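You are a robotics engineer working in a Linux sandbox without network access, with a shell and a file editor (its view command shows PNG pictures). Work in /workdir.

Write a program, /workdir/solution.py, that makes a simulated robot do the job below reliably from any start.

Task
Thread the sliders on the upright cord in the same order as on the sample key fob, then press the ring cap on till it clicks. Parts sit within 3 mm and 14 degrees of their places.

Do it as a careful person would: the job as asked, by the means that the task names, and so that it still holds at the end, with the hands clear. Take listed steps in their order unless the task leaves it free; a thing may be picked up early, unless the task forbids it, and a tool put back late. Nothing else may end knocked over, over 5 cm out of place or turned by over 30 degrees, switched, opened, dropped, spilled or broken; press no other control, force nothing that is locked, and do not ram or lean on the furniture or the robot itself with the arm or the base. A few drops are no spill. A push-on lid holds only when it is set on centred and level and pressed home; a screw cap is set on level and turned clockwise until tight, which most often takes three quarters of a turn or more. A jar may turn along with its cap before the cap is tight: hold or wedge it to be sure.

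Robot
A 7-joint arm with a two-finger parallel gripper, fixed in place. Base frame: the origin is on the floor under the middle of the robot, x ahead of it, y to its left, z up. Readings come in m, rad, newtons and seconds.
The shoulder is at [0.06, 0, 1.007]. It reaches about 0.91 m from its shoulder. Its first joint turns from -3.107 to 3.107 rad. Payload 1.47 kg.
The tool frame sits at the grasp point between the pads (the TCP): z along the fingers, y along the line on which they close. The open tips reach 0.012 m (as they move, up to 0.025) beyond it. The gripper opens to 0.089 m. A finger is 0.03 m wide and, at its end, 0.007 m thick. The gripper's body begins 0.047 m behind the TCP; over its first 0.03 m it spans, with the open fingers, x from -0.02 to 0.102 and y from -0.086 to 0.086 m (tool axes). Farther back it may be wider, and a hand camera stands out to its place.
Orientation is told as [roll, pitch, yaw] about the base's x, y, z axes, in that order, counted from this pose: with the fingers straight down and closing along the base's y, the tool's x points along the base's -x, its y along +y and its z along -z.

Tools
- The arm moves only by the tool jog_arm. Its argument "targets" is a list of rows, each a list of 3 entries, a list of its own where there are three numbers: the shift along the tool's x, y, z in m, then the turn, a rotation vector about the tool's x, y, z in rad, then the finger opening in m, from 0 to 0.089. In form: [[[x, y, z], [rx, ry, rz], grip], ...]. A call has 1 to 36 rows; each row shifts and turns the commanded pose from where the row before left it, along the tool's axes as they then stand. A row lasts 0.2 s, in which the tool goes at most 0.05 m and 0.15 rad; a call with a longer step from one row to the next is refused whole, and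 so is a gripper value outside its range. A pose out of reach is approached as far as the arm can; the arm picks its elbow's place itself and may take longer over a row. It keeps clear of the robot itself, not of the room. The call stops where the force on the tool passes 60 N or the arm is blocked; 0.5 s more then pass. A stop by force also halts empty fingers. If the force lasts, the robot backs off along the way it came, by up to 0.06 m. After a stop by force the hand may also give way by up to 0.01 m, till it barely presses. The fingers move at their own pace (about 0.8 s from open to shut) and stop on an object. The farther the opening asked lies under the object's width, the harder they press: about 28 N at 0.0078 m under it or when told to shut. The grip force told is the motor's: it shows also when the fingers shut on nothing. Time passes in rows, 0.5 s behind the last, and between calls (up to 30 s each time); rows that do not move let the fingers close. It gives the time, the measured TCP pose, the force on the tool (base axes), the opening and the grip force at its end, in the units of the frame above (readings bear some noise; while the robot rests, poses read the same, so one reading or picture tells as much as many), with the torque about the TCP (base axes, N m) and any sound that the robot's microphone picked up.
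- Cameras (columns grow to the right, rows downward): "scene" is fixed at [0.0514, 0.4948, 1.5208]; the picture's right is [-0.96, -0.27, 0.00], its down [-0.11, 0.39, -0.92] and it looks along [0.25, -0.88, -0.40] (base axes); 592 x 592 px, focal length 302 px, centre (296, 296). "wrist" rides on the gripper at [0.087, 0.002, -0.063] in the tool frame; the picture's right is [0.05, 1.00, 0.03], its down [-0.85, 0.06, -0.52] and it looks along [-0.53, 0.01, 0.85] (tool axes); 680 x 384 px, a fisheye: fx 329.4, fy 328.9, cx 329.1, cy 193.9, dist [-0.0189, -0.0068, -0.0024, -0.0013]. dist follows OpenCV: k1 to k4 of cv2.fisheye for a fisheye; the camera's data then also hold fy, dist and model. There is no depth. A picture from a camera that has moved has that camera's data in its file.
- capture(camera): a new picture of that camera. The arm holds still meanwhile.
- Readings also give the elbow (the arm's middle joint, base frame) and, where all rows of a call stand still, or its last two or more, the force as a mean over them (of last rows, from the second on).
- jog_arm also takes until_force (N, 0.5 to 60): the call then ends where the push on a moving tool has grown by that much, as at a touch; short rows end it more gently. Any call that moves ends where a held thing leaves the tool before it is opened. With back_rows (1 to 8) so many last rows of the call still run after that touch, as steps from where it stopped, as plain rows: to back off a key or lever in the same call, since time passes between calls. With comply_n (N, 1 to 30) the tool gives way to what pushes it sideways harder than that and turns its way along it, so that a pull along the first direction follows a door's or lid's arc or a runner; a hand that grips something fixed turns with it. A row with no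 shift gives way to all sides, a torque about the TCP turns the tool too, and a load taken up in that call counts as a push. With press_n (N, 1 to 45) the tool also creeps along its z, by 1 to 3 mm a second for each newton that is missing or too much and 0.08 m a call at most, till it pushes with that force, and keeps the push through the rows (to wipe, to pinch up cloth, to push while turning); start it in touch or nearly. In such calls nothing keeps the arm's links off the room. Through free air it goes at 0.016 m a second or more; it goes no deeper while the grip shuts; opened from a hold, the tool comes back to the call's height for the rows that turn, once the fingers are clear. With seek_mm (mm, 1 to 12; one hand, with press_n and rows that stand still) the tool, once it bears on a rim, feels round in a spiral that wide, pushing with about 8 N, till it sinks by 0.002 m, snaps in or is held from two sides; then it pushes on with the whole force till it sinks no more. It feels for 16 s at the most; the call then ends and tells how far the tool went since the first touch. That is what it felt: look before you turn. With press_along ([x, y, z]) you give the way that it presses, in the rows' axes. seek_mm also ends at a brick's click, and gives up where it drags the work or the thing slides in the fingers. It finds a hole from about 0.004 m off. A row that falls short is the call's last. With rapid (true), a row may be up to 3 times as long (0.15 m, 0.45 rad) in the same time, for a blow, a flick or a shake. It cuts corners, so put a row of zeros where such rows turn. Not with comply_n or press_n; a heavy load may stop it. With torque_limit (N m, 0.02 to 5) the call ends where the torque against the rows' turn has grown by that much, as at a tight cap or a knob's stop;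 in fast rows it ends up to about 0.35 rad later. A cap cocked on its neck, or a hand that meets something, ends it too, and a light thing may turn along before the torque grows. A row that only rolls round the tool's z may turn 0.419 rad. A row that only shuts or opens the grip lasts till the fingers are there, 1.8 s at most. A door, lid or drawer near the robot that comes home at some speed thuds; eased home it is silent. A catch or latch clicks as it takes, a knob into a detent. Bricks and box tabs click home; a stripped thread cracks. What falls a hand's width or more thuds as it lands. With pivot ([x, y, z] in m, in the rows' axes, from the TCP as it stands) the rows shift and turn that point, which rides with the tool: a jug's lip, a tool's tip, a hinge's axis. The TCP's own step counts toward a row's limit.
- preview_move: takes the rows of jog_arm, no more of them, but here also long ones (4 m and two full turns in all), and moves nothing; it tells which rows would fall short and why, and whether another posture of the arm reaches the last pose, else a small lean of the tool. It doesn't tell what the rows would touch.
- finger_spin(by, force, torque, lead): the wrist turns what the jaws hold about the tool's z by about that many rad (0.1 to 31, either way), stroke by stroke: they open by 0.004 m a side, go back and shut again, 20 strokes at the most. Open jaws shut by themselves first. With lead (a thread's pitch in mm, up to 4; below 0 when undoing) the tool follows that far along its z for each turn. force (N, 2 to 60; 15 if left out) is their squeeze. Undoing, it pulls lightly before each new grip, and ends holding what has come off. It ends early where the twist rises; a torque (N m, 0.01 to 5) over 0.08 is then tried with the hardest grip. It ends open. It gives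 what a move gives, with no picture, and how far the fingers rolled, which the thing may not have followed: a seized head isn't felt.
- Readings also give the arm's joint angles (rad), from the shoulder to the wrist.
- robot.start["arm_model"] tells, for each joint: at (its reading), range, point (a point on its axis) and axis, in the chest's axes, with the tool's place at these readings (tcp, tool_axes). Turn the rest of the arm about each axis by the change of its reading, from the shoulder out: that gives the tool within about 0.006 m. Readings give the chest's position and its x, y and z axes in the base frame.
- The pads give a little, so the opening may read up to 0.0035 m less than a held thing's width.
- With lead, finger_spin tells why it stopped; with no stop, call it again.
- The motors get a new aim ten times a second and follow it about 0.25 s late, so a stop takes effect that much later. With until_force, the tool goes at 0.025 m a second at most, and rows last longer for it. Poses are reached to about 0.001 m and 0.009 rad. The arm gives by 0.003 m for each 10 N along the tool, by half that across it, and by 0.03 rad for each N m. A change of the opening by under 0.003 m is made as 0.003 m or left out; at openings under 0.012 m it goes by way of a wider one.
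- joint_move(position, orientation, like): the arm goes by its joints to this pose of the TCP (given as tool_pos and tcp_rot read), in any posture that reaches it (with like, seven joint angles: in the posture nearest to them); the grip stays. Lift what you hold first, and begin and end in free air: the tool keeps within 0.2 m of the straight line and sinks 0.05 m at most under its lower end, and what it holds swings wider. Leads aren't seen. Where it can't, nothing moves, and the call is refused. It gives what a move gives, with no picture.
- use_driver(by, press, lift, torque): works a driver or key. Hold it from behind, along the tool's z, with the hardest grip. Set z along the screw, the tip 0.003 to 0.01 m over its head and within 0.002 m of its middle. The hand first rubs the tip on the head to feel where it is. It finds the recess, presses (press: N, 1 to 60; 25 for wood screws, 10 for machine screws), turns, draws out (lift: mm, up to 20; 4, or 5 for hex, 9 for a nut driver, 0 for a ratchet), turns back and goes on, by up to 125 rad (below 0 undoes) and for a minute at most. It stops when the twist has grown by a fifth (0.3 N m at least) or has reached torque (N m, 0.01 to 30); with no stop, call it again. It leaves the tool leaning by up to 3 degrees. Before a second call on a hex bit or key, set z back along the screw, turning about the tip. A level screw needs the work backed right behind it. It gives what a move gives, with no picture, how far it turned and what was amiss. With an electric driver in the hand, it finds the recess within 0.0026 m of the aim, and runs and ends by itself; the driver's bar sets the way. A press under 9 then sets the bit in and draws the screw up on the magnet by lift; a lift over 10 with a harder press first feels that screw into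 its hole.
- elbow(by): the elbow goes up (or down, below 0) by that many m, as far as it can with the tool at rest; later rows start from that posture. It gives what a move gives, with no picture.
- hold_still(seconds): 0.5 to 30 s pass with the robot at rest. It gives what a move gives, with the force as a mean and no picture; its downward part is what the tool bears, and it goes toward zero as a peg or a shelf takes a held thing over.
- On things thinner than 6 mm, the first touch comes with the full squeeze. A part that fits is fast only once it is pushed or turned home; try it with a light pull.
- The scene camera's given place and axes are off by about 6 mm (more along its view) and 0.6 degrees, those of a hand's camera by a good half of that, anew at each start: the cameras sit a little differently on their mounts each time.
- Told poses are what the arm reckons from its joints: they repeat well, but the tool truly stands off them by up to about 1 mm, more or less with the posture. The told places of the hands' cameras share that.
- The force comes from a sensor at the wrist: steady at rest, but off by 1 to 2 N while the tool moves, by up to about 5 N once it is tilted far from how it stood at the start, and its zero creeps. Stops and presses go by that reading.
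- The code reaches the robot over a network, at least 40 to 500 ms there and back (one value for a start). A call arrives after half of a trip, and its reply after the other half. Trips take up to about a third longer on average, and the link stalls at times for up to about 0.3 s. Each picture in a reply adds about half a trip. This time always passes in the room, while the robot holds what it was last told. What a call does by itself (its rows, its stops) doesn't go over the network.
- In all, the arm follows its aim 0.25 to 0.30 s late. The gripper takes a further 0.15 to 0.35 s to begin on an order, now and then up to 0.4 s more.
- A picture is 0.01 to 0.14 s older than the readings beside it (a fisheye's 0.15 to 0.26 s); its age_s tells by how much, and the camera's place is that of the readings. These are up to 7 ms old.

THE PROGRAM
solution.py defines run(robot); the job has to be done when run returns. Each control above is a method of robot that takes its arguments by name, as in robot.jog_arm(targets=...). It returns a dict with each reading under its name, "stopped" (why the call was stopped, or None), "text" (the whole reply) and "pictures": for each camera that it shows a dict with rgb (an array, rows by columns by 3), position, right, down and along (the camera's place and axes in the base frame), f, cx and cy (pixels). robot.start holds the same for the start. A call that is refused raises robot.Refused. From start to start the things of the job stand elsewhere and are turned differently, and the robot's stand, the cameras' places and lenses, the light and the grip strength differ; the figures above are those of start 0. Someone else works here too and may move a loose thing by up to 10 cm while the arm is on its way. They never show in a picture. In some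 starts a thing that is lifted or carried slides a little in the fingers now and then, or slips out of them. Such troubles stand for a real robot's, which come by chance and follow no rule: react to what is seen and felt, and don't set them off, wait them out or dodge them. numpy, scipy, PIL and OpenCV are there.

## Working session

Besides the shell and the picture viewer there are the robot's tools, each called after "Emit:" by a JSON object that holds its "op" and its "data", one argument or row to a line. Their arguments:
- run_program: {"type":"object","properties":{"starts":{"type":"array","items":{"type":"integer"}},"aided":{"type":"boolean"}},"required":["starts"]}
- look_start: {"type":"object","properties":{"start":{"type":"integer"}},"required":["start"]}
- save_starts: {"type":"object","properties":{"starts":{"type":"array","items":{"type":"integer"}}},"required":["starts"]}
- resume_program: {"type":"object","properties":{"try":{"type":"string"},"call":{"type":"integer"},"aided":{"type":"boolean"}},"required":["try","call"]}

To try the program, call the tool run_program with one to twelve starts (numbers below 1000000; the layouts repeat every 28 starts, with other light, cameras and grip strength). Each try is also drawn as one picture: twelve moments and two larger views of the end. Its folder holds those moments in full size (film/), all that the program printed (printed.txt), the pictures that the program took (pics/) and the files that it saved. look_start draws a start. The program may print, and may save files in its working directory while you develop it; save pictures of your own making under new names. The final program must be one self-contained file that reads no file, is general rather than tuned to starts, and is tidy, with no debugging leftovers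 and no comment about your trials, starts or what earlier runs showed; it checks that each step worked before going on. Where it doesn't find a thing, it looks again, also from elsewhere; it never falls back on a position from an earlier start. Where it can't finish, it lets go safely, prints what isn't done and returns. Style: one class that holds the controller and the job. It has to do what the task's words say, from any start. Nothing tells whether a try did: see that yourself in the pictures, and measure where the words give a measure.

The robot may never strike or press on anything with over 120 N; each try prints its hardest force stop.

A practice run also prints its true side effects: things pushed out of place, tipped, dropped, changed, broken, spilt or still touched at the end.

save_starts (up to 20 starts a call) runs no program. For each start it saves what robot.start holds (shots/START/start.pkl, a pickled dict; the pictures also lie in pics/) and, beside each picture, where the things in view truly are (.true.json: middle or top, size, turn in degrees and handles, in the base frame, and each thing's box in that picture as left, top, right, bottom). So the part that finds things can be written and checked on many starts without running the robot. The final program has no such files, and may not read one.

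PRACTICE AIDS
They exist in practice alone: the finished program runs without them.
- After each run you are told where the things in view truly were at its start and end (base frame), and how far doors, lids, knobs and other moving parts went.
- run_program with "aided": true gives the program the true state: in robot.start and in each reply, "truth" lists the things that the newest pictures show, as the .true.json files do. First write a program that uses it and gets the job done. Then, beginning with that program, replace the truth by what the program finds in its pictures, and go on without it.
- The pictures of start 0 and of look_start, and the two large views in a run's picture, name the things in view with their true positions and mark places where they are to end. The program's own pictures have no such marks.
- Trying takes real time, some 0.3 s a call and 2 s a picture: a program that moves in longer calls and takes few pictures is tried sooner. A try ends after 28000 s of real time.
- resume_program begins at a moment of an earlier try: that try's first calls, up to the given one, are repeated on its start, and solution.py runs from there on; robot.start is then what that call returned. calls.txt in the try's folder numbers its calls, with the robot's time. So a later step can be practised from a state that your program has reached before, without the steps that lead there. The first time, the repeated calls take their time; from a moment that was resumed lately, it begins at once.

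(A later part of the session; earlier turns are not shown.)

View /workdir/dev/w0.png

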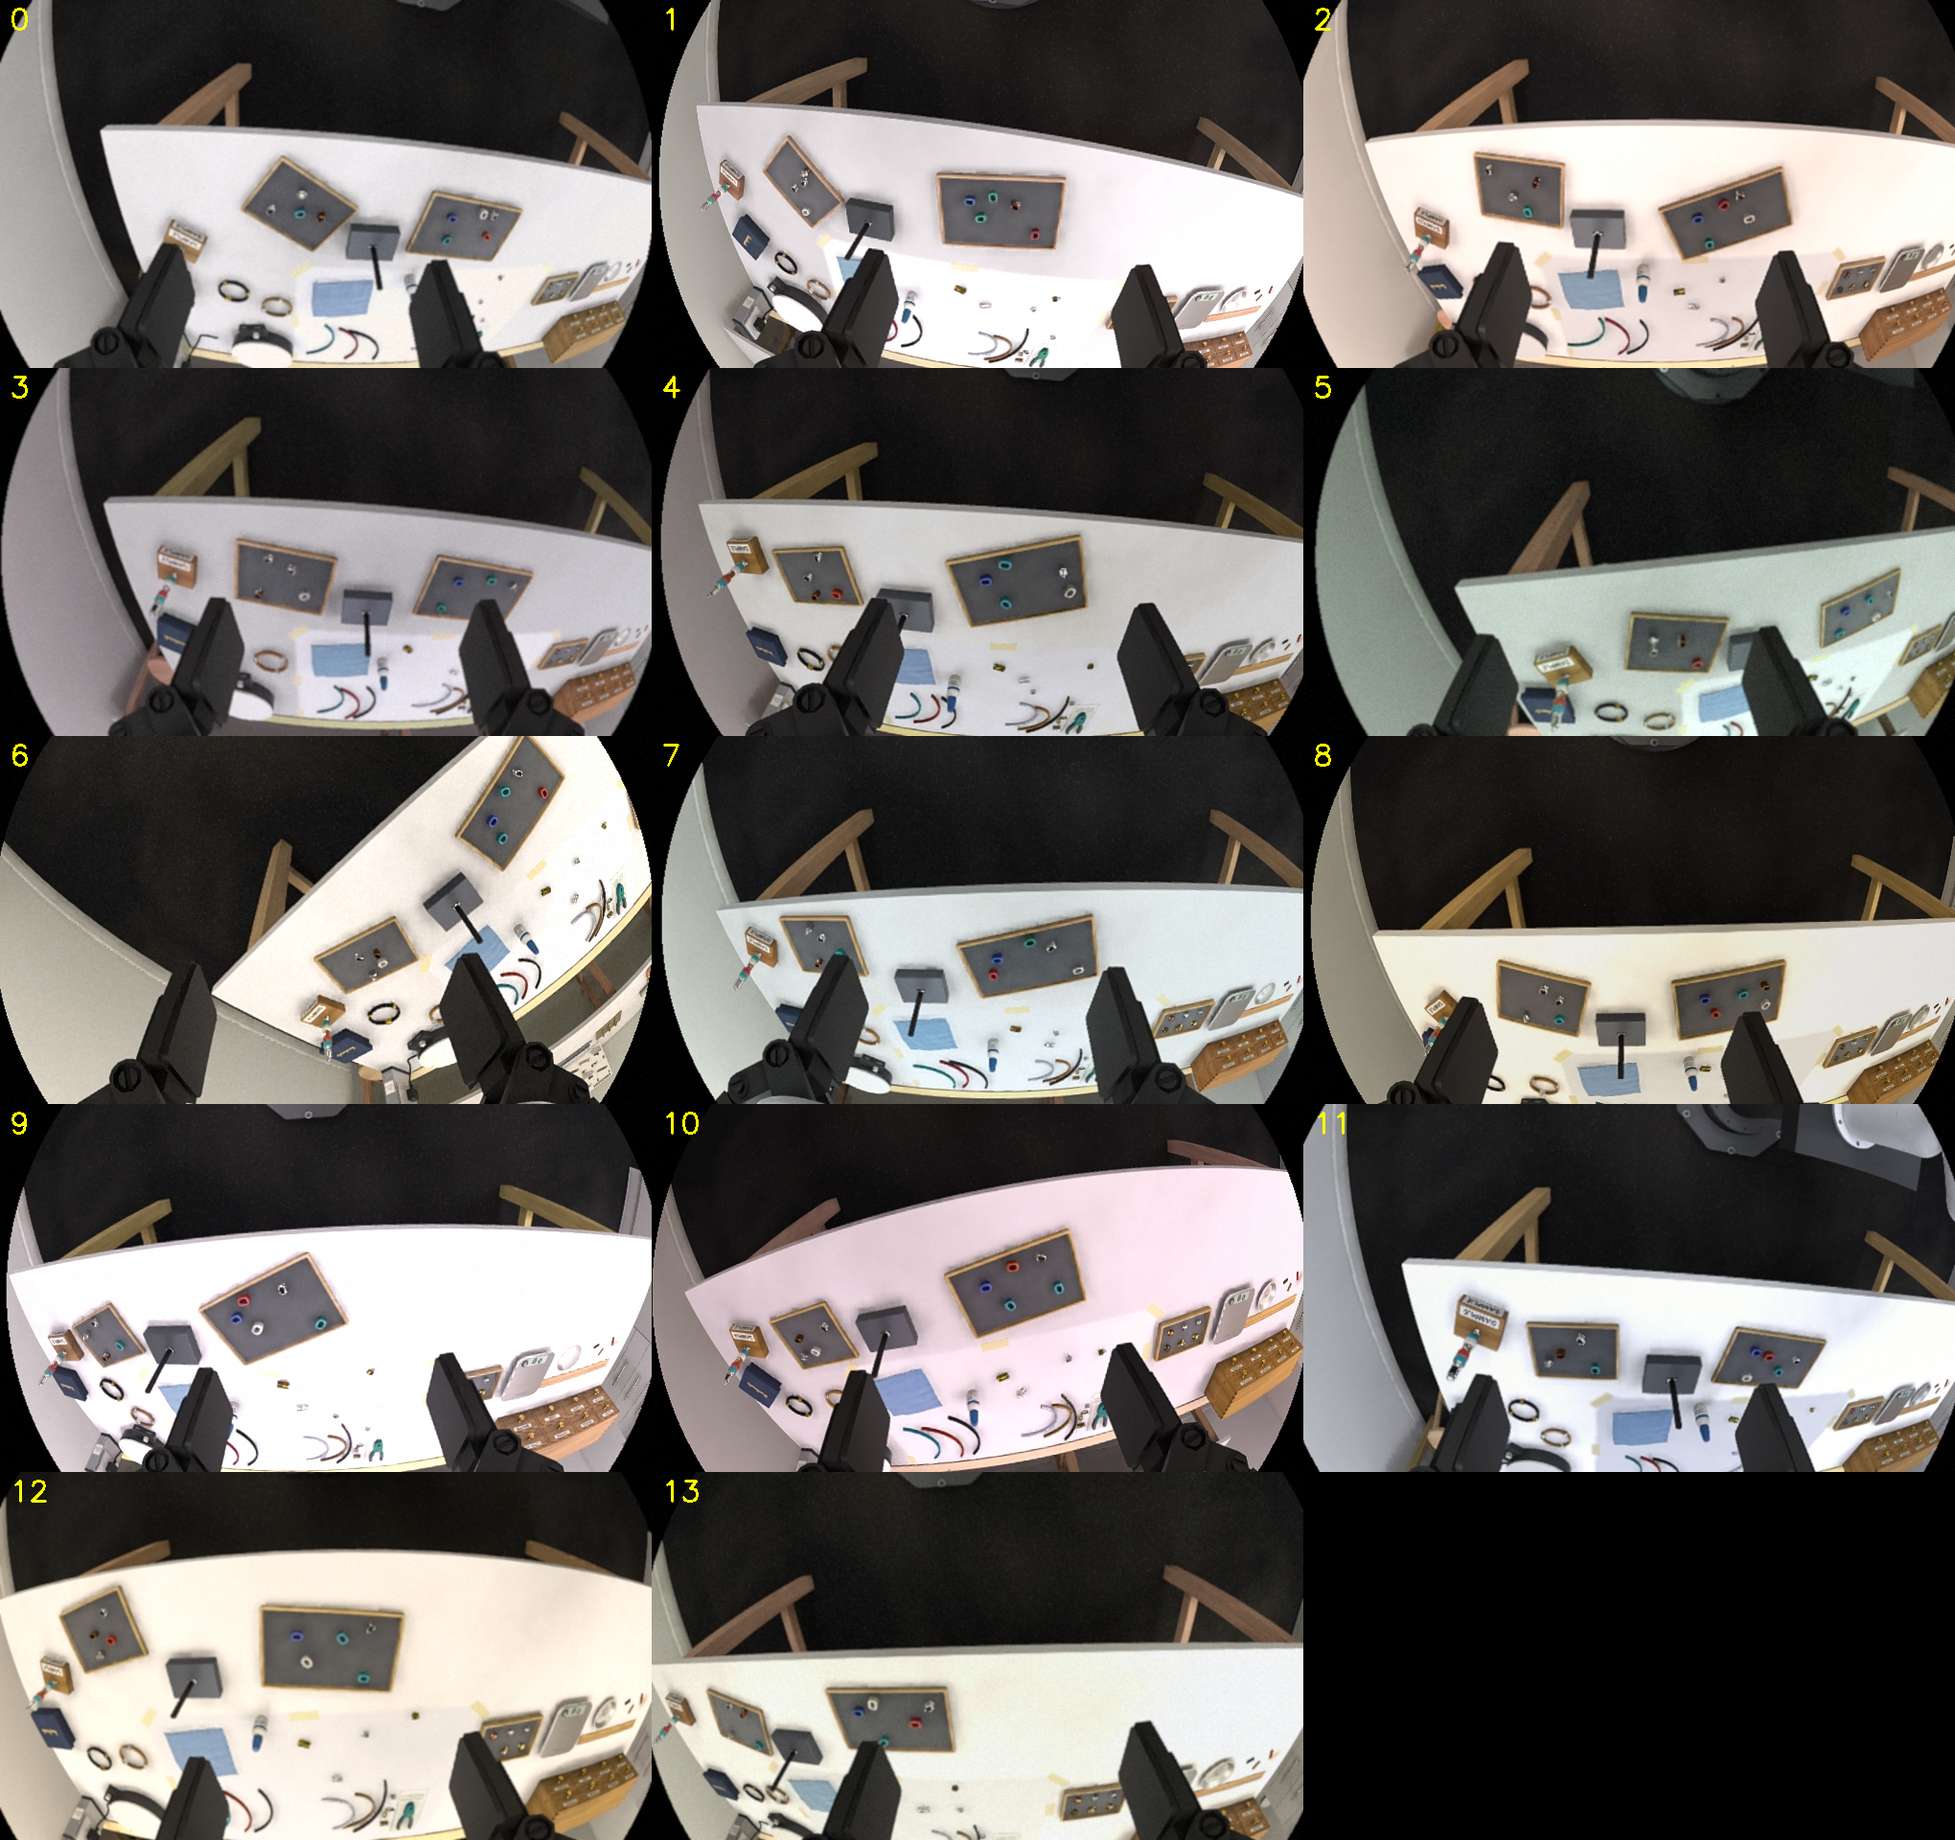

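View /workdir/dev/w1.png

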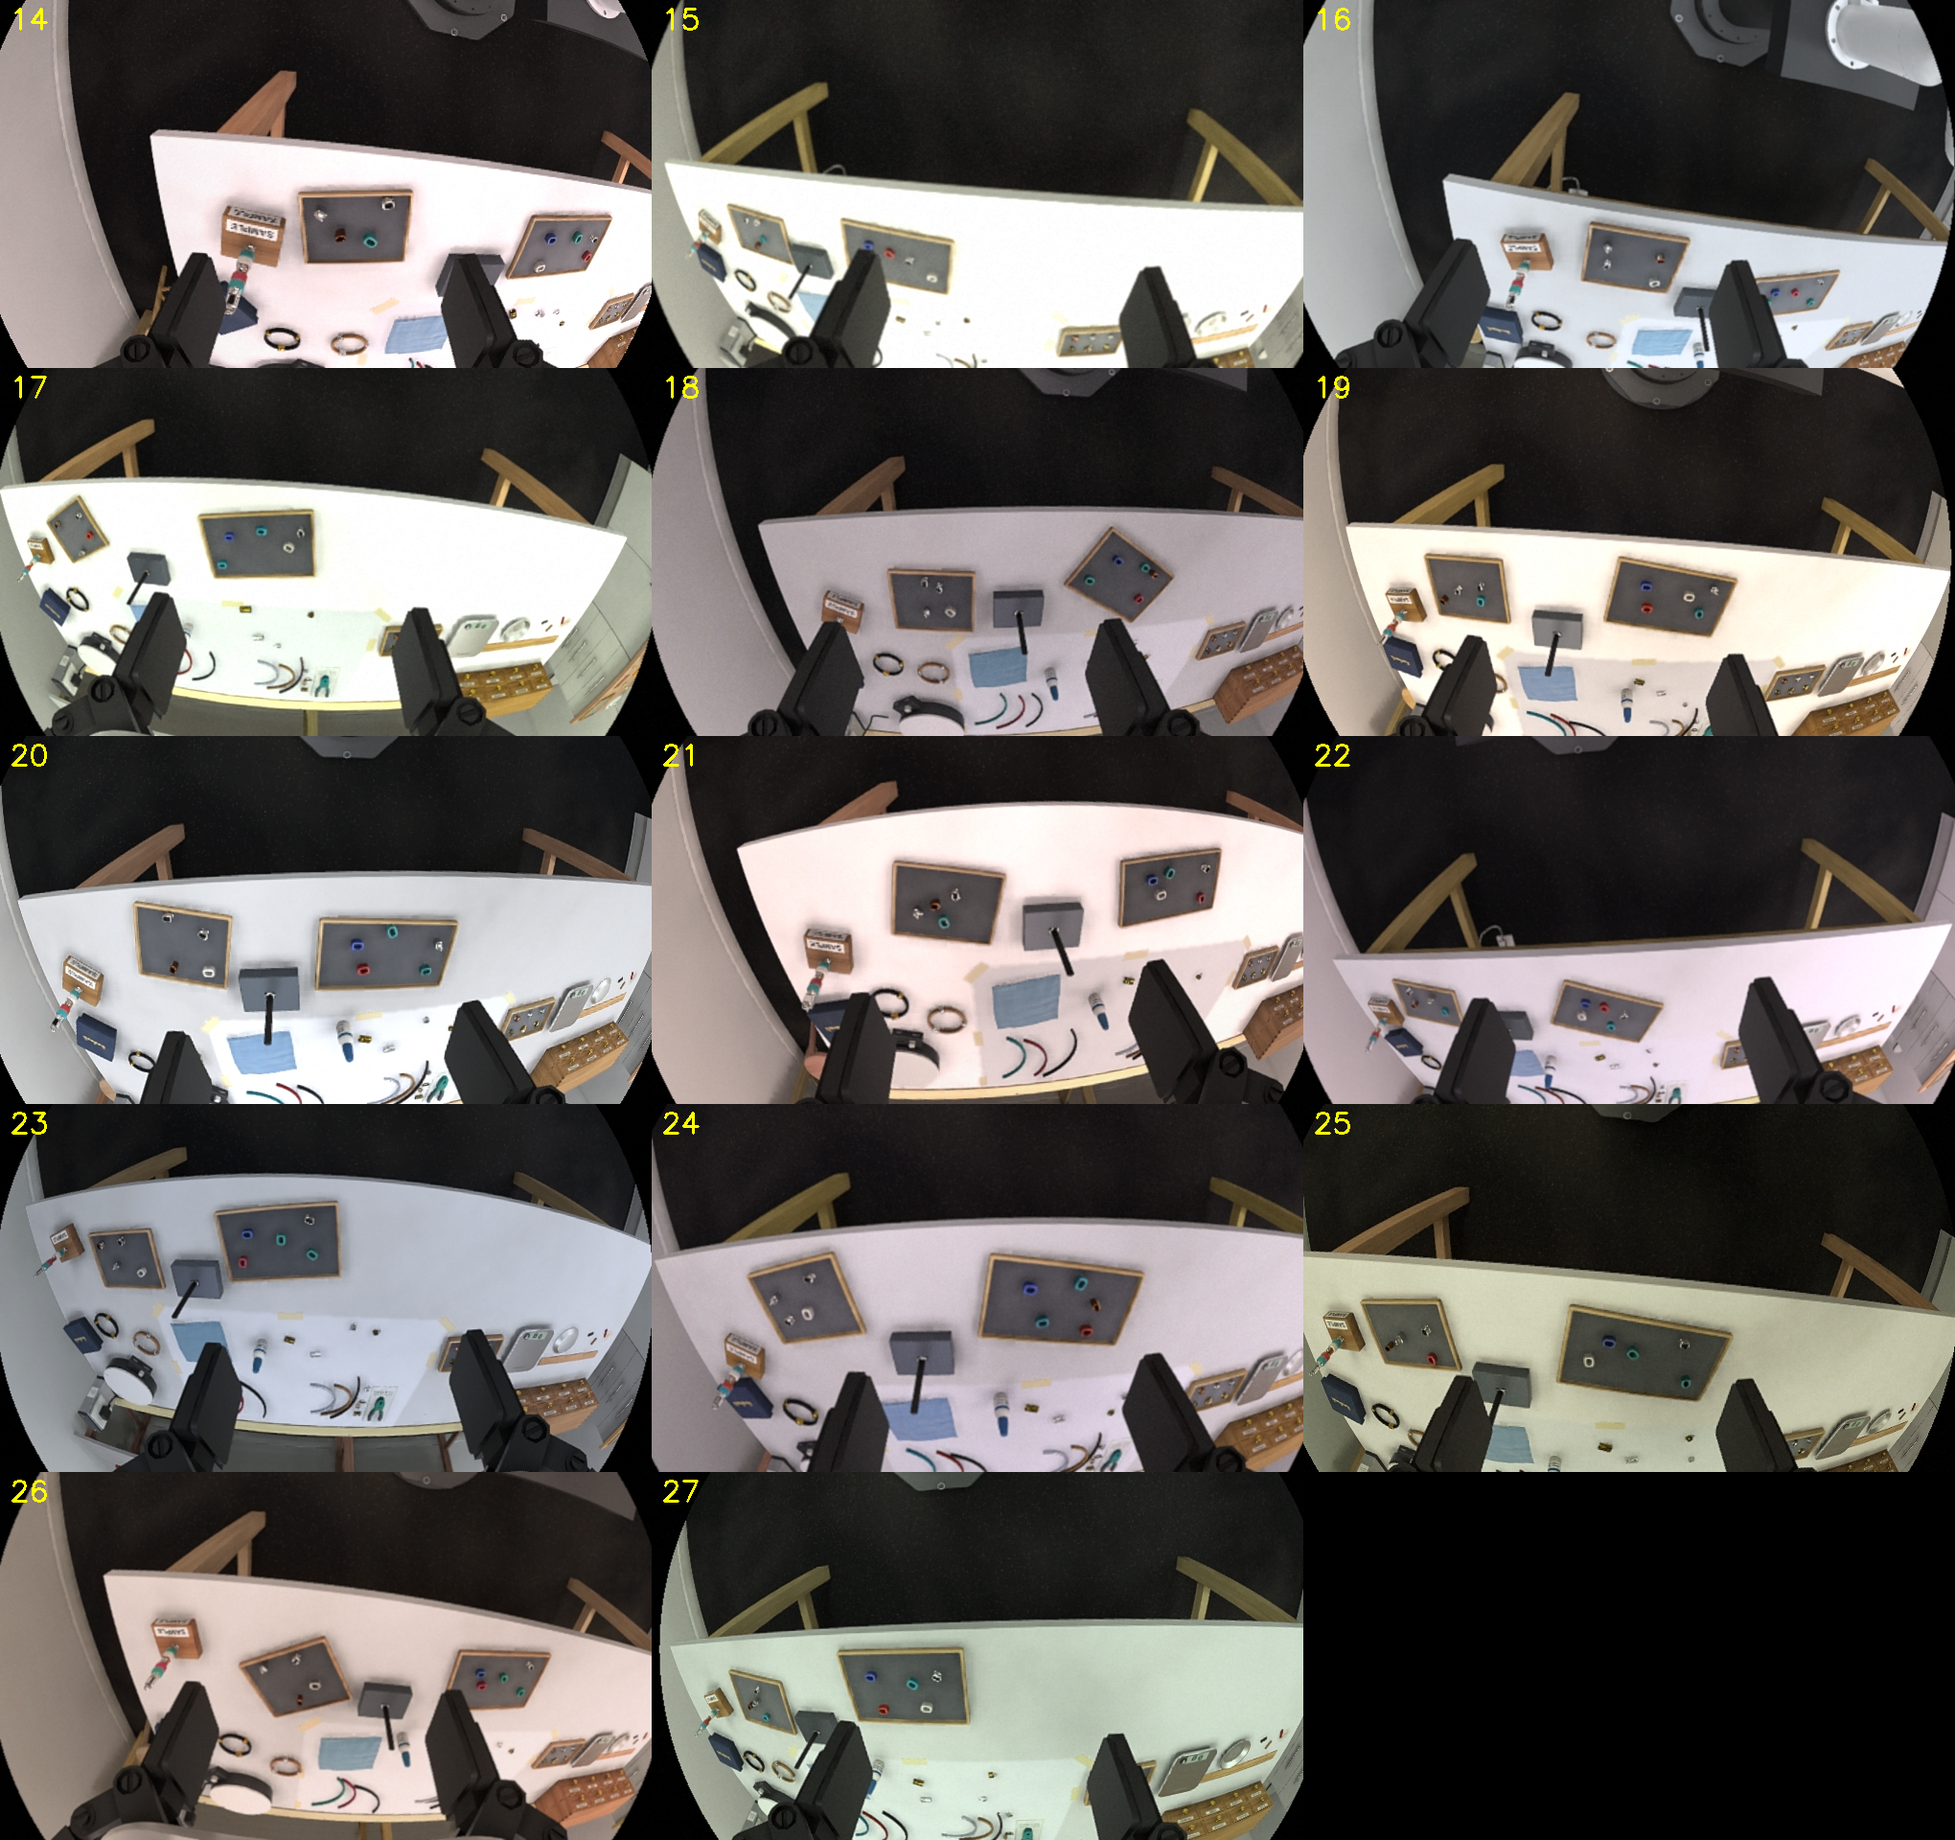

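```bash
cd /workdir; grep -E "=====|cord|sample|glue" /tmp/all.txt | cut -c1-135; grep -v "=====" /tmp/all.txt | awk '{print $(NF-2)}' | sort | uniq -c
```

```text
===== 0 [0.3844, -0.3658, 1.1584] [0.0, 0.0, 0.0] [-1.658, 0.145, 0.915, 1.375, -0.115, 1.677, 2.379] scene [0.0514 0.4948 1.5208] (592
   upright leather cord [0.661, -0.252, 0.865] [0.014, 0.01, 0.111] -91.0 0 [0.809, 0.921] 
===== 1 [0.3886, 0.0482, 1.1358] [0.0, 0.0, 0.0] [1.216, -0.681, -0.67, 1.972, -0.407, 1.723, -2.541] scene [ 0.0542 -0.647   1.5143] (
   upright leather cord [0.614, -0.182, 0.857] [0.013, 0.01, 0.107] -96.0 0 [0.804, 0.911] 
===== 2 [0.3957, -0.1976, 1.1924] [0.0, 0.002, 0.0] [-0.737, -0.216, 0.168, 1.611, 0.037, 1.744, 2.574] scene [0.052  0.4949 1.3678] (5
   upright leather cord [0.684, -0.273, 0.874] [0.014, 0.01, 0.115] -88.0 0 [0.816, 0.931] 
===== 3 [0.3525, -0.2999, 1.155] [0.002, 0.002, 0.003] [-0.234, -0.182, -0.49, 1.669, -0.086, 1.634, 2.417] scene [0.0532 0.6468 1.5259
   upright leather cord [0.672, -0.271, 0.871] [0.013, 0.01, 0.109] -94.0 0 [0.817, 0.925] 
===== 4 [0.3717, -0.1216, 1.1175] [0.0, 0.0, -0.002] [-1.553, -0.757, 0.731, 2.021, 0.482, 1.716, 2.243] scene [ 0.0538 -0.4997  1.5255
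   upright leather cord [0.627, -0.291, 0.876] [0.015, 0.011, 0.119] -93.0 0 [0.817, 0.936] 
===== 5 [0.3575, -0.2934, 1.0868] [0.004, -0.002, -0.004] [-0.489, -0.211, -0.257, 1.913, -0.051, 1.435, 2.412] scene [0.0544 0.6464 1.
   sample key fob [0.679, -0.428, 0.862] [0.082, 0.072, 0.139] -69.0 0 [0.792, 0.931] 
   upright leather cord [0.657, -0.09, 0.86] [0.015, 0.011, 0.119] -85.0 0 [0.8, 0.919] 
===== 6 [0.3943, 0.0807, 1.1604] [0.0, 0.0, 0.0] [1.196, -0.553, -0.632, 1.861, -0.319, 1.735, -2.557] scene [ 0.0549 -0.4946  1.3589] 
   upright leather cord [0.572, 0.321, 0.863] [0.014, 0.01, 0.113] -43.0 0 [0.807, 0.92] 
===== 7 [0.3893, 0.0449, 1.1221] [-0.002, -0.002, 0.0] [1.237, -0.716, -0.691, 2.018, -0.438, 1.7, -2.524] scene [ 0.0542 -0.6472  1.51
   upright leather cord [0.728, -0.075, 0.863] [0.014, 0.01, 0.114] -85.0 0 [0.806, 0.92] 
===== 8 [0.4446, -0.0691, 1.1082] [-0.002, -0.002, 0.0] [-0.702, -0.321, 0.428, 1.93, 0.131, 1.506, 2.838] scene [0.2237 0.6475 1.3484]
   upright leather cord [0.758, -0.057, 0.852] [0.013, 0.01, 0.107] -85.0 0 [0.799, 0.906] 
===== 9 [0.4061, 0.0269, 1.1263] [0.002, 0.0, -0.002] [-1.365, -0.873, 0.815, 1.939, 0.616, 1.834, 2.559] scene [ 0.2229 -0.6461  1.362
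===== 10 [0.4542, 0.0885, 1.1508] [0.0, 0.0, -0.002] [1.752, -0.646, -1.002, 1.7, -0.546, 1.791, -2.416] scene [0.2237 0.6472 1.5183] (
   upright leather cord [0.667, -0.073, 0.866] [0.014, 0.01, 0.115] -83.0 0 [0.808, 0.923] 
===== 11 [0.2458, -0.4061, 1.1793] [0.0, 0.0, 0.0] [-1.126, -0.035, -0.016, 1.464, -0.002, 1.71, 2.0] scene [ 0.3989 -0.6484  1.5256] (
===== 12 [0.409, -0.0219, 1.1869] [0.0, 0.0, 0.0] [-1.607, -0.798, 0.806, 1.7, 0.599, 1.983, 2.429] scene [ 0.0543 -0.4987  1.5262] (59
   glue cap [0.661, -0.149, 0.872] [0.016, 0.015, 0.03] -94.0 0 [0.857, 0.886] 
   upright leather cord [0.562, -0.241, 0.87] [0.013, 0.01, 0.107] -94.0 0 [0.817, 0.924] 
===== 13 [0.3656, 0.1409, 1.1036] [-0.001, -0.002, 0.004] [1.166, -0.569, -0.517, 2.087, -0.272, 1.56, -2.423] scene [ 0.2227 -0.4964  
===== 14 [0.2874, -0.4432, 1.0957] [-0.002, 0.0, 0.0] [-1.084, 0.073, -0.014, 1.587, 0.002, 1.48, 2.044] scene [0.0538 0.6458 1.3681] (
   sample key fob [0.475, -0.563, 0.879] [0.086, 0.075, 0.145] -104.0 0 [0.807, 0.952] 
   upright leather cord [0.56, -0.227, 0.877] [0.015, 0.011, 0.124] -97.0 0 [0.815, 0.939] 
===== 15 [0.3412, 0.1924, 1.1574] [0.002, -0.002, 0.002] [0.82, -0.422, -0.157, 1.895, -0.065, 1.66, -2.473] scene [ 0.0532 -0.6462  1.
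===== 16 [0.1965, -0.366, 1.1193] [0.0, 0.0, -0.002] [-1.206, -0.281, -0.007, 1.894, -0.002, 1.529, 1.93] scene [ 0.3992 -0.6462  1.359
   sample key fob [0.479, -0.519, 0.869] [0.078, 0.068, 0.132] -81.0 0 [0.803, 0.935] 
===== 17 [0.3908, 0.0282, 1.1789] [0.0, 0.0, -0.002] [1.552, -0.826, -0.75, 1.78, -0.572, 1.965, -2.395] scene [0.0543 0.6467 1.5096] (
===== 18 [0.3411, -0.342, 1.1862] [0.002, 0.0, 0.0] [-0.888, -0.037, 0.005, 1.447, 0.0, 1.733, 2.258] scene [0.0538 0.6464 1.5221] (592
   upright leather cord [0.615, -0.273, 0.869] [0.014, 0.01, 0.116] -89.0 0 [0.811, 0.927] 
===== 19 [0.3532, -0.1406, 1.1761] [0.003, 0.002, -0.004] [-1.653, -0.698, 0.686, 1.826, 0.44, 1.866, 2.187] scene [ 0.0529 -0.4964  1.
   upright leather cord [0.649, -0.223, 0.863] [0.014, 0.011, 0.118] -90.0 0 [0.804, 0.922] 
===== 20 [0.3309, -0.2111, 1.1651] [0.0, 0.0, 0.002] [-0.616, -0.394, -0.033, 1.857, -0.014, 1.681, 2.492] scene [0.0537 0.4968 1.522 ]
   upright leather cord [0.58, -0.28, 0.872] [0.015, 0.011, 0.121] -93.0 0 [0.812, 0.932] 
===== 21 [0.3848, -0.2417, 1.158] [-0.002, 0.0, -0.003] [-0.705, -0.204, 0.056, 1.709, 0.01, 1.637, 2.496] scene [ 0.4008 -0.6464  1.51
   upright leather cord [0.584, -0.147, 0.867] [0.014, 0.01, 0.116] -92.0 0 [0.809, 0.925] 
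===== 22 [0.2944, 0.1269, 1.19] [0.0, 0.0, 0.0] [1.058, -0.653, -0.304, 1.92, -0.19, 1.847, -2.381] scene [0.4007 0.6444 1.3701] (592, 
===== 23 [0.3637, -0.0583, 1.1792] [0.0, 0.0, 0.002] [-1.557, -0.836, 0.679, 1.838, 0.527, 1.96, 2.297] scene [ 0.2225 -0.4964  1.3483]
===== 24 [0.4119, -0.1426, 1.1] [0.0, 0.0, 0.0] [-0.476, -0.328, 0.073, 1.991, 0.024, 1.478, 2.733] scene [ 0.2236 -0.4981  1.3643] (59
   glue bottle [0.749, -0.126, 0.845] [0.024, 0.024, 0.075] -121.0 0 [0.807, 0.882] 
   glue cap [0.749, -0.126, 0.872] [0.017, 0.016, 0.031] -121.0 0 [0.856, 0.887] 
   upright leather cord [0.634, -0.238, 0.871] [0.014, 0.01, 0.111] -91.0 0 [0.815, 0.926] 
===== 25 [0.3815, -0.0882, 1.0919] [0.0, 0.0, 0.0] [-1.477, -0.815, 0.759, 2.105, 0.529, 1.677, 2.304] scene [ 0.2225 -0.4963  1.3659] 
   upright leather cord [0.632, -0.242, 0.871] [0.013, 0.01, 0.109] -95.0 0 [0.817, 0.926] 
===== 26 [0.274, -0.3649, 1.105] [0.0, 0.0, 0.0] [-1.044, -0.18, 0.003, 1.84, 0.0, 1.482, 2.101] scene [0.0521 0.6444 1.5172] (592, 592
   sample key fob [0.432, -0.608, 0.861] [0.074, 0.065, 0.125] -91.0 0 [0.798, 0.924] 
   upright leather cord [0.552, -0.265, 0.859] [0.013, 0.01, 0.107] -96.0 0 [0.805, 0.912] 
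===== 27 [0.3312, 0.2092, 1.1214] [0.002, 0.0, -0.002] [0.822, -0.443, -0.122, 2.021, -0.051, 1.56, -2.428] scene [ 0.0538 -0.4959  1.3
    283 0
```

```bash
cd /workdir; cat > dev/base.py <<'E'
import pickle, numpy as np, cv2
from scipy.spatial.transform import Rotation as Rot
R0=np.diag([-1.,1,-1])
def rot(yaw,lean=0.):
    return Rot.from_euler('z',yaw).as_matrix()@Rot.from_euler('y',-lean).as_matrix()@R0
class B:
    def __init__(s,robot):
        s.r=robot; s.n=0; s.upd(robot.start); s.p=s.mp.copy(); s.R=s.mR.copy(); s.g=min(.089,robot.start['gripper_width'])
    def upd(s,d):
        s.d=d
        s.mp=np.array(d['tool_pos']); s.mR=Rot.from_euler('xyz',d['tcp_rot']).as_matrix()@R0
    def go(s,p=None,R=None,g=None,step=.045,still=0,**kw):
        p=s.p if p is None else np.array(p,float); R=s.R if R is None else R; g=s.g if g is None else g
        rv=Rot.from_matrix(s.R.T@R).as_rotvec()
        n=max(1,int(np.ceil(max(np.linalg.norm(p-s.p)/step,np.linalg.norm(rv)/.14))))
        rows=[];Rc=s.R
        for i in range(n):
            rows.append([(Rc.T@(p-s.p)/n).tolist(),(rv/n).tolist(),g]); Rc=Rc@Rot.from_rotvec(rv/n).as_matrix()
        rows+=[[[0,0,0],[0,0,0],g]]*still
        for i in range(0,len(rows),36):
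            d=s.r.jog_arm(targets=rows[i:i+36],**kw); s.upd(d)
            if d['stopped']: break
        s.p,s.R,s.g=p.copy(),R,g
        print('go',np.round(p,4),'err mm',np.round((s.mp-p)*1e3,2),'rot',np.round(Rot.from_matrix(s.mR@R.T).as_rotvec(),4),'F',d['force'],'w',d['gripper_width'],d['finger_force'],'t',d['t'],d['stopped'])
        if d['stopped']: s.p,s.R=s.mp.copy(),s.mR.copy()
        return d
    def shot(s,name):
        d=s.r.capture(camera='wrist')
        s.n+=1
        out=dict(d); out['last']={k:v for k,v in s.d.items() if k!='pictures'}
        pickle.dump(out,open(f'v{s.n:02d}_{name}.pkl','wb'))
        return d
E
cat dev/base.py > solution.py; cat >> solution.py <<'E'
def run(robot):
    b=B(robot)
    S=np.array([0.475,-0.563,0.88]); C=np.array([0.56,-0.227,0.939])
    d=b.go([0.42,-0.55,1.02],rot(-0.24))
    print(d['text']); print(list(d.keys()), list(d['pictures']))
    d=b.shot('s1'); print(d['text']); print(list(d.keys()))
    b.go([0.40,-0.545,0.97],rot(-0.24,0.5)); b.shot('s2')
    b.go([0.43,-0.552,0.93],rot(-0.24,0.7)); b.shot('s3')
    b.go([0.40,-0.545,1.02],rot(-0.24,0.5))
    b.go([0.52,-0.42,1.0],rot(0));b.shot('t1')
    b.go([0.52,-0.42,0.86],rot(0));b.shot('t2')
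    b.go([0.52,-0.42,1.0],rot(0))
    b.go([0.56,-0.227,1.0],rot(-0.12));b.shot('c1')
    b.go([0.56,-0.227,0.96],rot(-0.12));b.shot('c2')
    b.go([0.60,-0.232,0.96],rot(-0.12));b.shot('c3')
    b.go([0.56,-0.227,1.0],rot(-0.12))
    b.go(g=0.014,still=4);b.shot('c4')
    b.go(g=0.0,still=4);b.shot('c5')
    b.go(g=0.089,still=4)
    b.go([0.56,-0.227,0.97],rot(1.2));b.shot('c6')
    b.go([0.56,-0.227,1.0],rot(0))
    b.go([0.55,0.02,1.0],rot(0));b.shot('b1')
    b.go([0.55,0.02,0.86],rot(0));d=b.shot('b2')
    print(d.get('truth'))
E
```

```text
(no output)
```

Emit:
{"op": "run_program", "data": {
  "starts": [14],
  "aided": true
}}

```text
start 14: the program ran to its end; ended at 40 s after 31 calls; force stops 0; side effects: none; picture: runs/004_start14/film.png
truly, at the start (base frame, m): silver grooved slider middle [0.508, 0.035, 0.817], turned 80.0 degrees; teal ceramic slider middle [0.479, -0.397, 0.818], turned 47.0 degrees; white ceramic slider middle [0.557, -0.086, 0.818], turned 102.0 degrees; copper crystal slider middle [0.469, -0.438, 0.82], turned 119.0 degrees; red ceramic slider middle [0.549, 0.037, 0.818], turned -20.0 degrees; teal ceramic slider middle [0.499, -0.02, 0.818], turned 173.0 degrees; silver grooved slider middle [0.42, -0.377, 0.817], turned 100.0 degrees; ring cap middle [0.431, -0.464, 0.824], turned 59.0 degrees; findings tray middle [0.465, -0.417, 0.812], turned -89.0 degrees; sample key fob middle [0.475, -0.563, 0.879], turned -104.0 degrees; upright leather cord middle [0.56, -0.227, 0.877], turned -97.0 degrees
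truly, at the end (base frame, m): silver grooved slider middle [0.508, 0.035, 0.817], turned 80.0 degrees; white ceramic slider middle [0.557, -0.086, 0.818], turned 102.0 degrees; red ceramic slider middle [0.549, 0.037, 0.818], turned -20.0 degrees; teal ceramic slider middle [0.499, -0.02, 0.818], turned 173.0 degrees; bead tray middle [0.523, -0.039, 0.813], turned -94.0 degrees; blue ceramic slider middle [0.495, -0.088, 0.818], turned -94.0 degrees; silver ribbed magnetic clasp half middle [0.711, -0.009, 0.812], turned -116.0 degrees; silver plain magnetic clasp half middle [0.716, 0.002, 0.812], turned -102.0 degrees; silver engraved end cap middle [0.722, 0.049, 0.811], turned 97.0 degrees; bronze plain magnetic clasp half middle [0.699, -0.083, 0.812], turned -138.0 degrees; upright leather cord middle [0.56, -0.227, 0.877], turned -97.0 degrees; polishing cloth middle [0.734, -0.28, 0.807], its own corners [[0.671, -0.215, 0.807], [0.672, -0.338, 0.808], [0.795, -0.343, 0.807], [0.794, -0.22, 0.807]], 100% lying open; copper plain slider middle [0.777, 0.293, 0.817], turned -118.0 degrees; silver gem slider middle [0.779, 0.334, 0.818], turned -90.0 degrees; slider tray middle [0.801, 0.334, 0.815], turned -94.0 degrees; silver flower slider middle [0.782, 0.378, 0.817], turned -71.0 degrees
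truly, parts that move: turntable switch slides from 0 (shut) to 25 (open) mm: 0 at the start, 0 to 0 on the way, 0 at the end
 0, 'foot_top_z': [0.812, 0.822]}, {'name': 'white ceramic slider', 'centre': [0.557, -0.086, 0.818], 'size': [0.02, 0.016, 0.013], 'yaw': 102.0, 'tilt': 0, 'foot_top_z': [0.812, 0.824]}, {'name': 'red ceramic slider', 'centre': [0.549, 0.037, 0.818], 'size': [0.02, 0.016, 0.013], 'yaw': -20.0, 'tilt': 0, 'foot_top_z': [0.812, 0.824]}, {'name': 'teal ceramic slider', 'centre': [0.499, -0.02, 0.818], 'size': [0.02, 0.016, 0.013], 'yaw': 173.0, 'tilt': 0, 'foot_top_z': [0.812, 0.824]}, {'name': 'bead tray', 'centre': [0.523, -0.039, 0.813], 'size': [0.213, 0.13, 0.012], 'yaw': -94.0, 'tilt': 0, 'foot_top_z': [0.807, 0.818]}, {'name': 'blue ceramic slider', 'centre': [0.495, -0.088, 0.818], 'size': [0.02, 0.016, 0.013], 'yaw': -94.0, 'tilt': 0, 'foot_top_z': [0.812, 0.824]}, {'name': 'silver ribbed magnetic clasp half', 'centre': [0.711, -0.009, 0.812], 'size': [0.011, 0.015, 0.011], 'yaw': -116.0, 'tilt': 90, 'foot_top_z': [0.807, 0.818]}, {'name': 'silver plain magnetic clasp half', 'centre': [0.716, 0.002, 0.812], 'size': [0.011, 0.015, 0.011], 'yaw': -102.0, 'tilt': 90, 'foot_top_z': [0.807, 0.818]}, {'name': 'silver engraved end cap', 'centre': [0.722, 0.049, 0.811], 'size': [0.017, 0.013, 0.009], 'yaw': 97.0, 'tilt': 0, 'foot_top_z': [0.807, 0.816]}, {'name': 'bronze plain magnetic clasp half', 'centre': [0.699, -0.083, 0.812], 'size': [0.011, 0.015, 0.011], 'yaw': -138.0, 'tilt': 90, 'foot_top_z': [0.807, 0.818]}, {'name': 'glue cap', 'centre': [0.731, -0.127, 0.878], 'size': [0.019, 0.018, 0.034], 'yaw': -108.0, 'tilt': 0, 'foot_top_z': [0.861, 0.895]}, {'name': 'glue bottle', 'centre': [0.731, -0.127, 0.849], 'size': [0.027, 0.027, 0.083],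 'yaw': -108.0, 'tilt': 0, 'foot_top_z': [0.807, 0.89]}, {'name': 'upright leather cord', 'centre': [0.56, -0.227, 0.877], 'size': [0.015, 0.011, 0.124], 'yaw': -97.0, 'tilt': 0, 'foot_top_z': [0.815, 0.939]}, {'name': 'polishing cloth', 'centre': [0.734, -0.28, 0.807], 'corners': [[0.795, -0.343, 0.807], [0.794, -0.22, 0.807], [0.671, -0.215, 0.807], [0.672, -0.338, 0.808]], 'top_z': 0.81, 'own_corners': [[0.671, -0.215, 0.807], [0.672, -0.338, 0.808], [0.795, -0.343, 0.807], [0.794, -0.22, 0.807]], 'lies_open': 1.0}, {'name': 'copper plain slider', 'centre': [0.777, 0.293, 0.817], 'size': [0.008, 0.015, 0.01], 'yaw': -118.0, 'tilt': 0, 'foot_top_z': [0.811, 0.822]}, {'name': 'silver gem slider', 'centre': [0.779, 0.334, 0.818], 'size': [0.008, 0.014, 0.013], 'yaw': -90.0, 'tilt': 0, 'foot_top_z': [0.811, 0.825]}]
```

```bash
cd /workdir/runs/004_start14; ls . pics film; cut -c1-260 printed.txt; head -8 calls.txt | cut -c1-200
```

```text
.:
calls.txt
film
film.png
pics
printed.txt
solution.py
v01_s1.pkl
v02_s2.pkl
v03_s3.pkl
v04_t1.pkl
v05_t2.pkl
v06_c1.pkl
v07_c2.pkl
v08_c3.pkl
v09_c4.pkl
v10_c5.pkl
v11_c6.pkl
v12_b1.pkl
v13_b2.pkl

film:
00_0s.png
01_7s.png
02_7s.png
03_12s.png
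04_17s.png
05_23s.png
06_23s.png
07_29s.png
08_34s.png
09_40s.png
10_40s.png
11_40s.png

pics:
000_scene.json
000_scene.png
000_wrist.json
000_wrist.png
002_wrist.json
002_wrist.png
004_wrist.json
004_wrist.png
007_wrist.json
007_wrist.png
010_wrist.json
010_wrist.png
013_wrist.json
013_wrist.png
016_wrist.json
016_wrist.png
019_wrist.json
019_wrist.png
021_wrist.json
021_wrist.png
025_wrist.json
025_wrist.png
027_wrist.json
027_wrist.png
031_wrist.json
031_wrist.png
035_wrist.json
035_wrist.png
037_wrist.json
037_wrist.png
go [ 0.42 -0.55  1.02] err mm [0.1 0.  1.8] rot [-0.0012 -0.0049  0.004 ] F [0.0, -0.2, -0.1] w 0.0887 0.0 t 2.5 None
t: 2.5
tool_pos: [0.4201, -0.55, 1.0218]
tcp_rot: [0.0, -0.005, -0.236]
force: [0.0, -0.2, -0.1]
ft_torque: [0.03, 0.01, -0.01]
gripper_width: 0.0887
finger_force: 0.0
joint angles: [-0.979, 0.757, -0.028, 0.792, 0.023, 1.588, 2.377]
elbow: [0.1921, -0.2, 1.184]
joints allow a turn about the tool's z of: [0.698, -5.585]
chest position: [-0.0001, -0.0, 1.007]
chest axes: [[1.0, 0.0, 0.0], [0.0, 1.0, 0.0], [0.0, 0.0, 1.0]]
['stopped', 'text', 't', 'tool_pos', 'tcp_rot', 'force', 'ft_torque', 'gripper_width', 'finger_force', 'joint angles', 'elbow', "joints allow a turn about the tool's z of", 'chest position', 'chest axes', 'truth', 'pictures'] []
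taken
['stopped', 'text', 'taken', 'truth', 'pictures']
go [ 0.4   -0.545  0.97 ] err mm [0.6 0.1 2.1] rot [-0.0019 -0.0006 -0.002 ] F [0.2, -0.1, 0.8] w 0.0887 0.1 t 4.4 None
go [ 0.43  -0.552  0.93 ] err mm [0.1 0.  0.6] rot [-0.0003  0.0052 -0.0023] F [-0.1, 0.0, -0.2] w 0.0887 0.0 t 6.7 None
go [ 0.4   -0.545  1.02 ] err mm [-0.6  0.4 -0.3] rot [-0.0002 -0.001  -0.004 ] F [0.1, -0.1, -0.4] w 0.0887 0.0 t 8.5 None
go [ 0.52 -0.42  1.  ] err mm [-0.9 -0.8  0.9] rot [-0.005 -0.002 -0.002] F [-0.4, -0.4, 0.3] w 0.0887 0.0 t 10.1 None
go [ 0.52 -0.42  0.86] err mm [ 0.8 -0.4  1.5] rot [ 0.    -0.003  0.002] F [0.3, -0.3, 0.2] w 0.0887 0.1 t 12.0 None
go [ 0.52 -0.42  1.  ] err mm [-0.1  0.4 -0.9] rot [0.004 0.    0.002] F [-0.2, -0.1, -0.8] w 0.0887 0.2 t 14.0 None
go [ 0.56  -0.227  1.   ] err mm [-1.2 -0.3  0.2] rot [-0.0043 -0.0025 -0.002 ] F [-0.4, 0.0, 0.1] w 0.0887 0.1 t 15.8 None
go [ 0.56  -0.227  0.96 ] err mm [-0.1  0.1 -0.3] rot [-0.0002 -0.002   0.001 ] F [0.0, 0.0, -0.4] w 0.0887 0.0 t 17.2 None
go [ 0.6   -0.232  0.96 ] err mm [-0.4 -0.5  1. ] rot [-0.0022 -0.0017  0.001 ] F [0.1, 0.0, 0.4] w 0.0887 0.1 t 18.6 None
go [ 0.56  -0.227  1.   ] err mm [-0.3  0.3 -0.2] rot [-0.0005 -0.004   0.001 ] F [-0.1, -0.1, -0.6] w 0.0887 0.1 t 20.1 None
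go [ 0.56  -0.227  1.   ] err mm [-0.1  0.1  0.4] rot [-0.0005 -0.004   0.001 ] F [-0.1, -0.1, -0.1] w 0.0139 0.1 t 22.9 None
go [ 0.56  -0.227  1.   ] err mm [-0.1  0.1  0.4] rot [-0.0005 -0.004   0.001 ] F [-0.2, 0.1, -0.1] w 0.0 18.4 t 25.4 None
go [ 0.56  -0.227  1.   ] err mm [-0.1  0.1  0.4] rot [-0.0005 -0.004   0.001 ] F [-0.3, 0.0, 0.1] w 0.0887 0.0 t 28.8 None
go [ 0.56  -0.227  0.97 ] err mm [0.2 0.7 0.5] rot [ 0.     0.    -0.001] F [-0.2, 0.0, 0.1] w 0.0887 0.0 t 31.6 None
go [ 0.56  -0.227  1.   ] err mm [0.6 0.2 0. ] rot [ 0.002 -0.004  0.002] F [0.0, -0.1, -0.1] w 0.0887 0.0 t 34.5 None
go [0.55 0.02 1.  ] err mm [0.2 1.1 0.1] rot [ 0.001  0.001 -0.002] F [0.0, 0.0, 0.0] w 0.0887 0.1 t 37.3 None
go [0.55 0.02 0.86] err mm [-0.1  0.8 -0.3] rot [ 0.001  0.003 -0.002] F [-0.2, -0.1, 0.0] w 0.0887 0.0 t 39.5 None
[{'name': 'silver grooved slider', 'centre': [0.508, 0.035, 0.817], 'size': [0.015, 0.011, 0.011], 'yaw': 80.0, 'tilt': 0, 'foot_top_z': [0.812, 0.822]}, {'name': 'white ceramic slider', 'centre': [0.557, -0.086, 0.818], 'size': [0.02, 0.016, 0.013], 'yaw': 10
1 2.5 s jog_arm
2 2.7 s capture
3 4.4 s jog_arm
4 4.7 s capture
5 6.7 s jog_arm
6 7.0 s capture
7 8.5 s jog_arm
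8 10.1 s jog_arm
```

View /workdir/runs/004_start14/film.png

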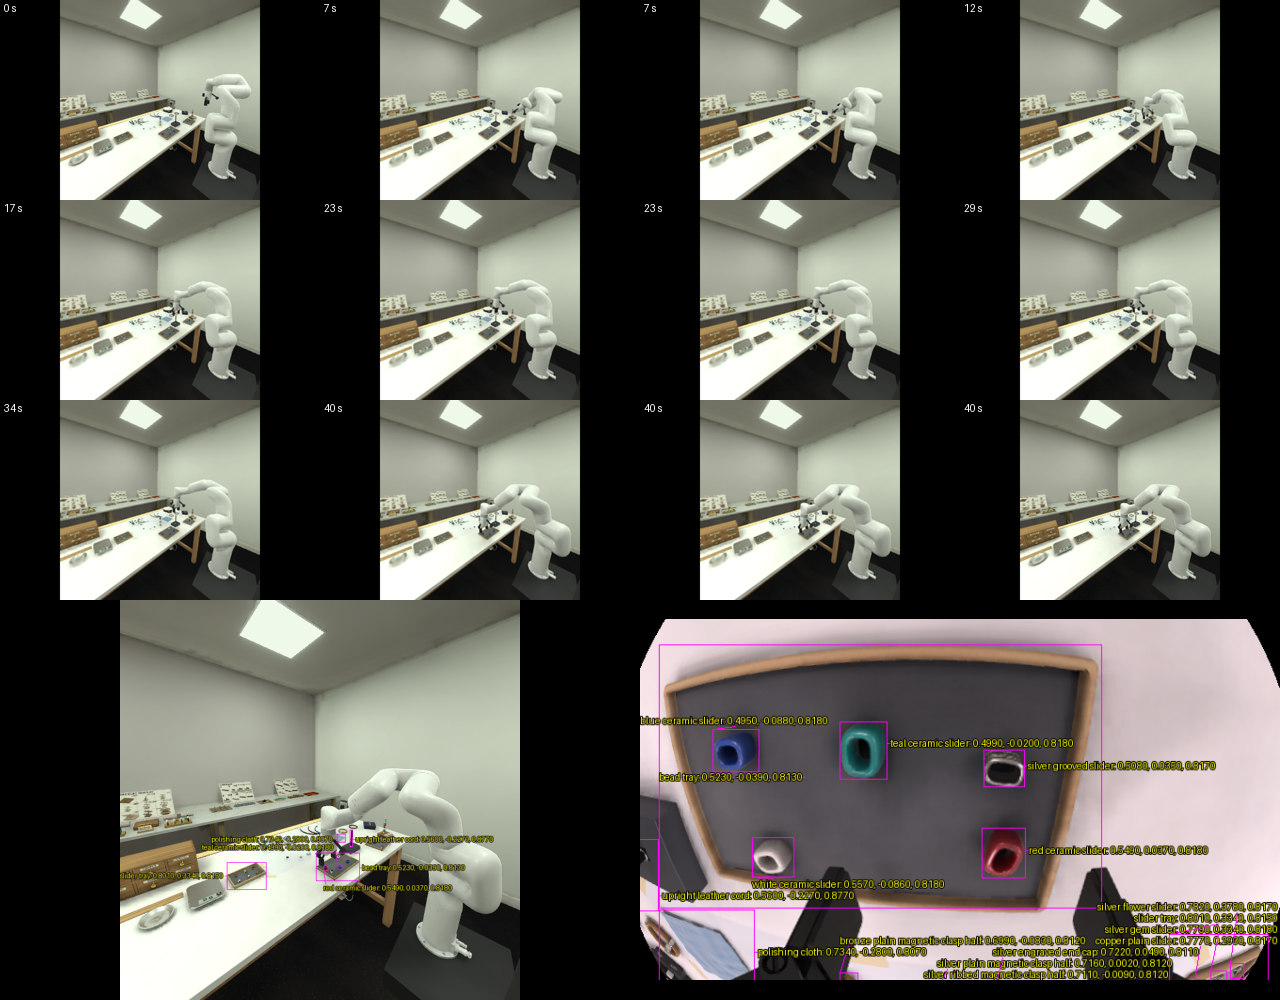

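```bash
cd /workdir; cat > dev/mont.py <<'E'
import sys,pickle,cv2,numpy as np
# usage: mont.py out cols scale [crop x0,y0,x1,y1|-] files...
out,cols,sc,crop=sys.argv[1],int(sys.argv[2]),float(sys.argv[3]),sys.argv[4]
ims=[]
for f in sys.argv[5:]:
    im=pickle.load(open(f,'rb'))['pictures']['wrist']['rgb'][:,:,::-1].copy() if f.endswith('pkl') else cv2.imread(f)
    if crop!='-':
        x0,y0,x1,y1=map(int,crop.split(',')); im=im[y0:y1,x0:x1]
    im=cv2.resize(im,None,fx=sc,fy=sc,interpolation=cv2.INTER_CUBIC if sc>=1 else cv2.INTER_AREA)
    cv2.putText(im,f.split('/')[-1][:-4],(5,15),0,.5,(0,255,255),1); ims.append(im)
while len(ims)%cols: ims.append(ims[0]*0)
cv2.imwrite(out,np.vstack([np.hstack(ims[i:i+cols]) for i in range(0,len(ims),cols)]))
E
R=runs/004_start14; python3 dev/mont.py dev/a.png 2 1.4 - $R/v0[1-6]*.pkl;  python3 dev/mont.py dev/b.png 2 1.4 - $R/v0[7-9]*.pkl $R/v1[0-2]*.pkl
```

```text
(no output)
```

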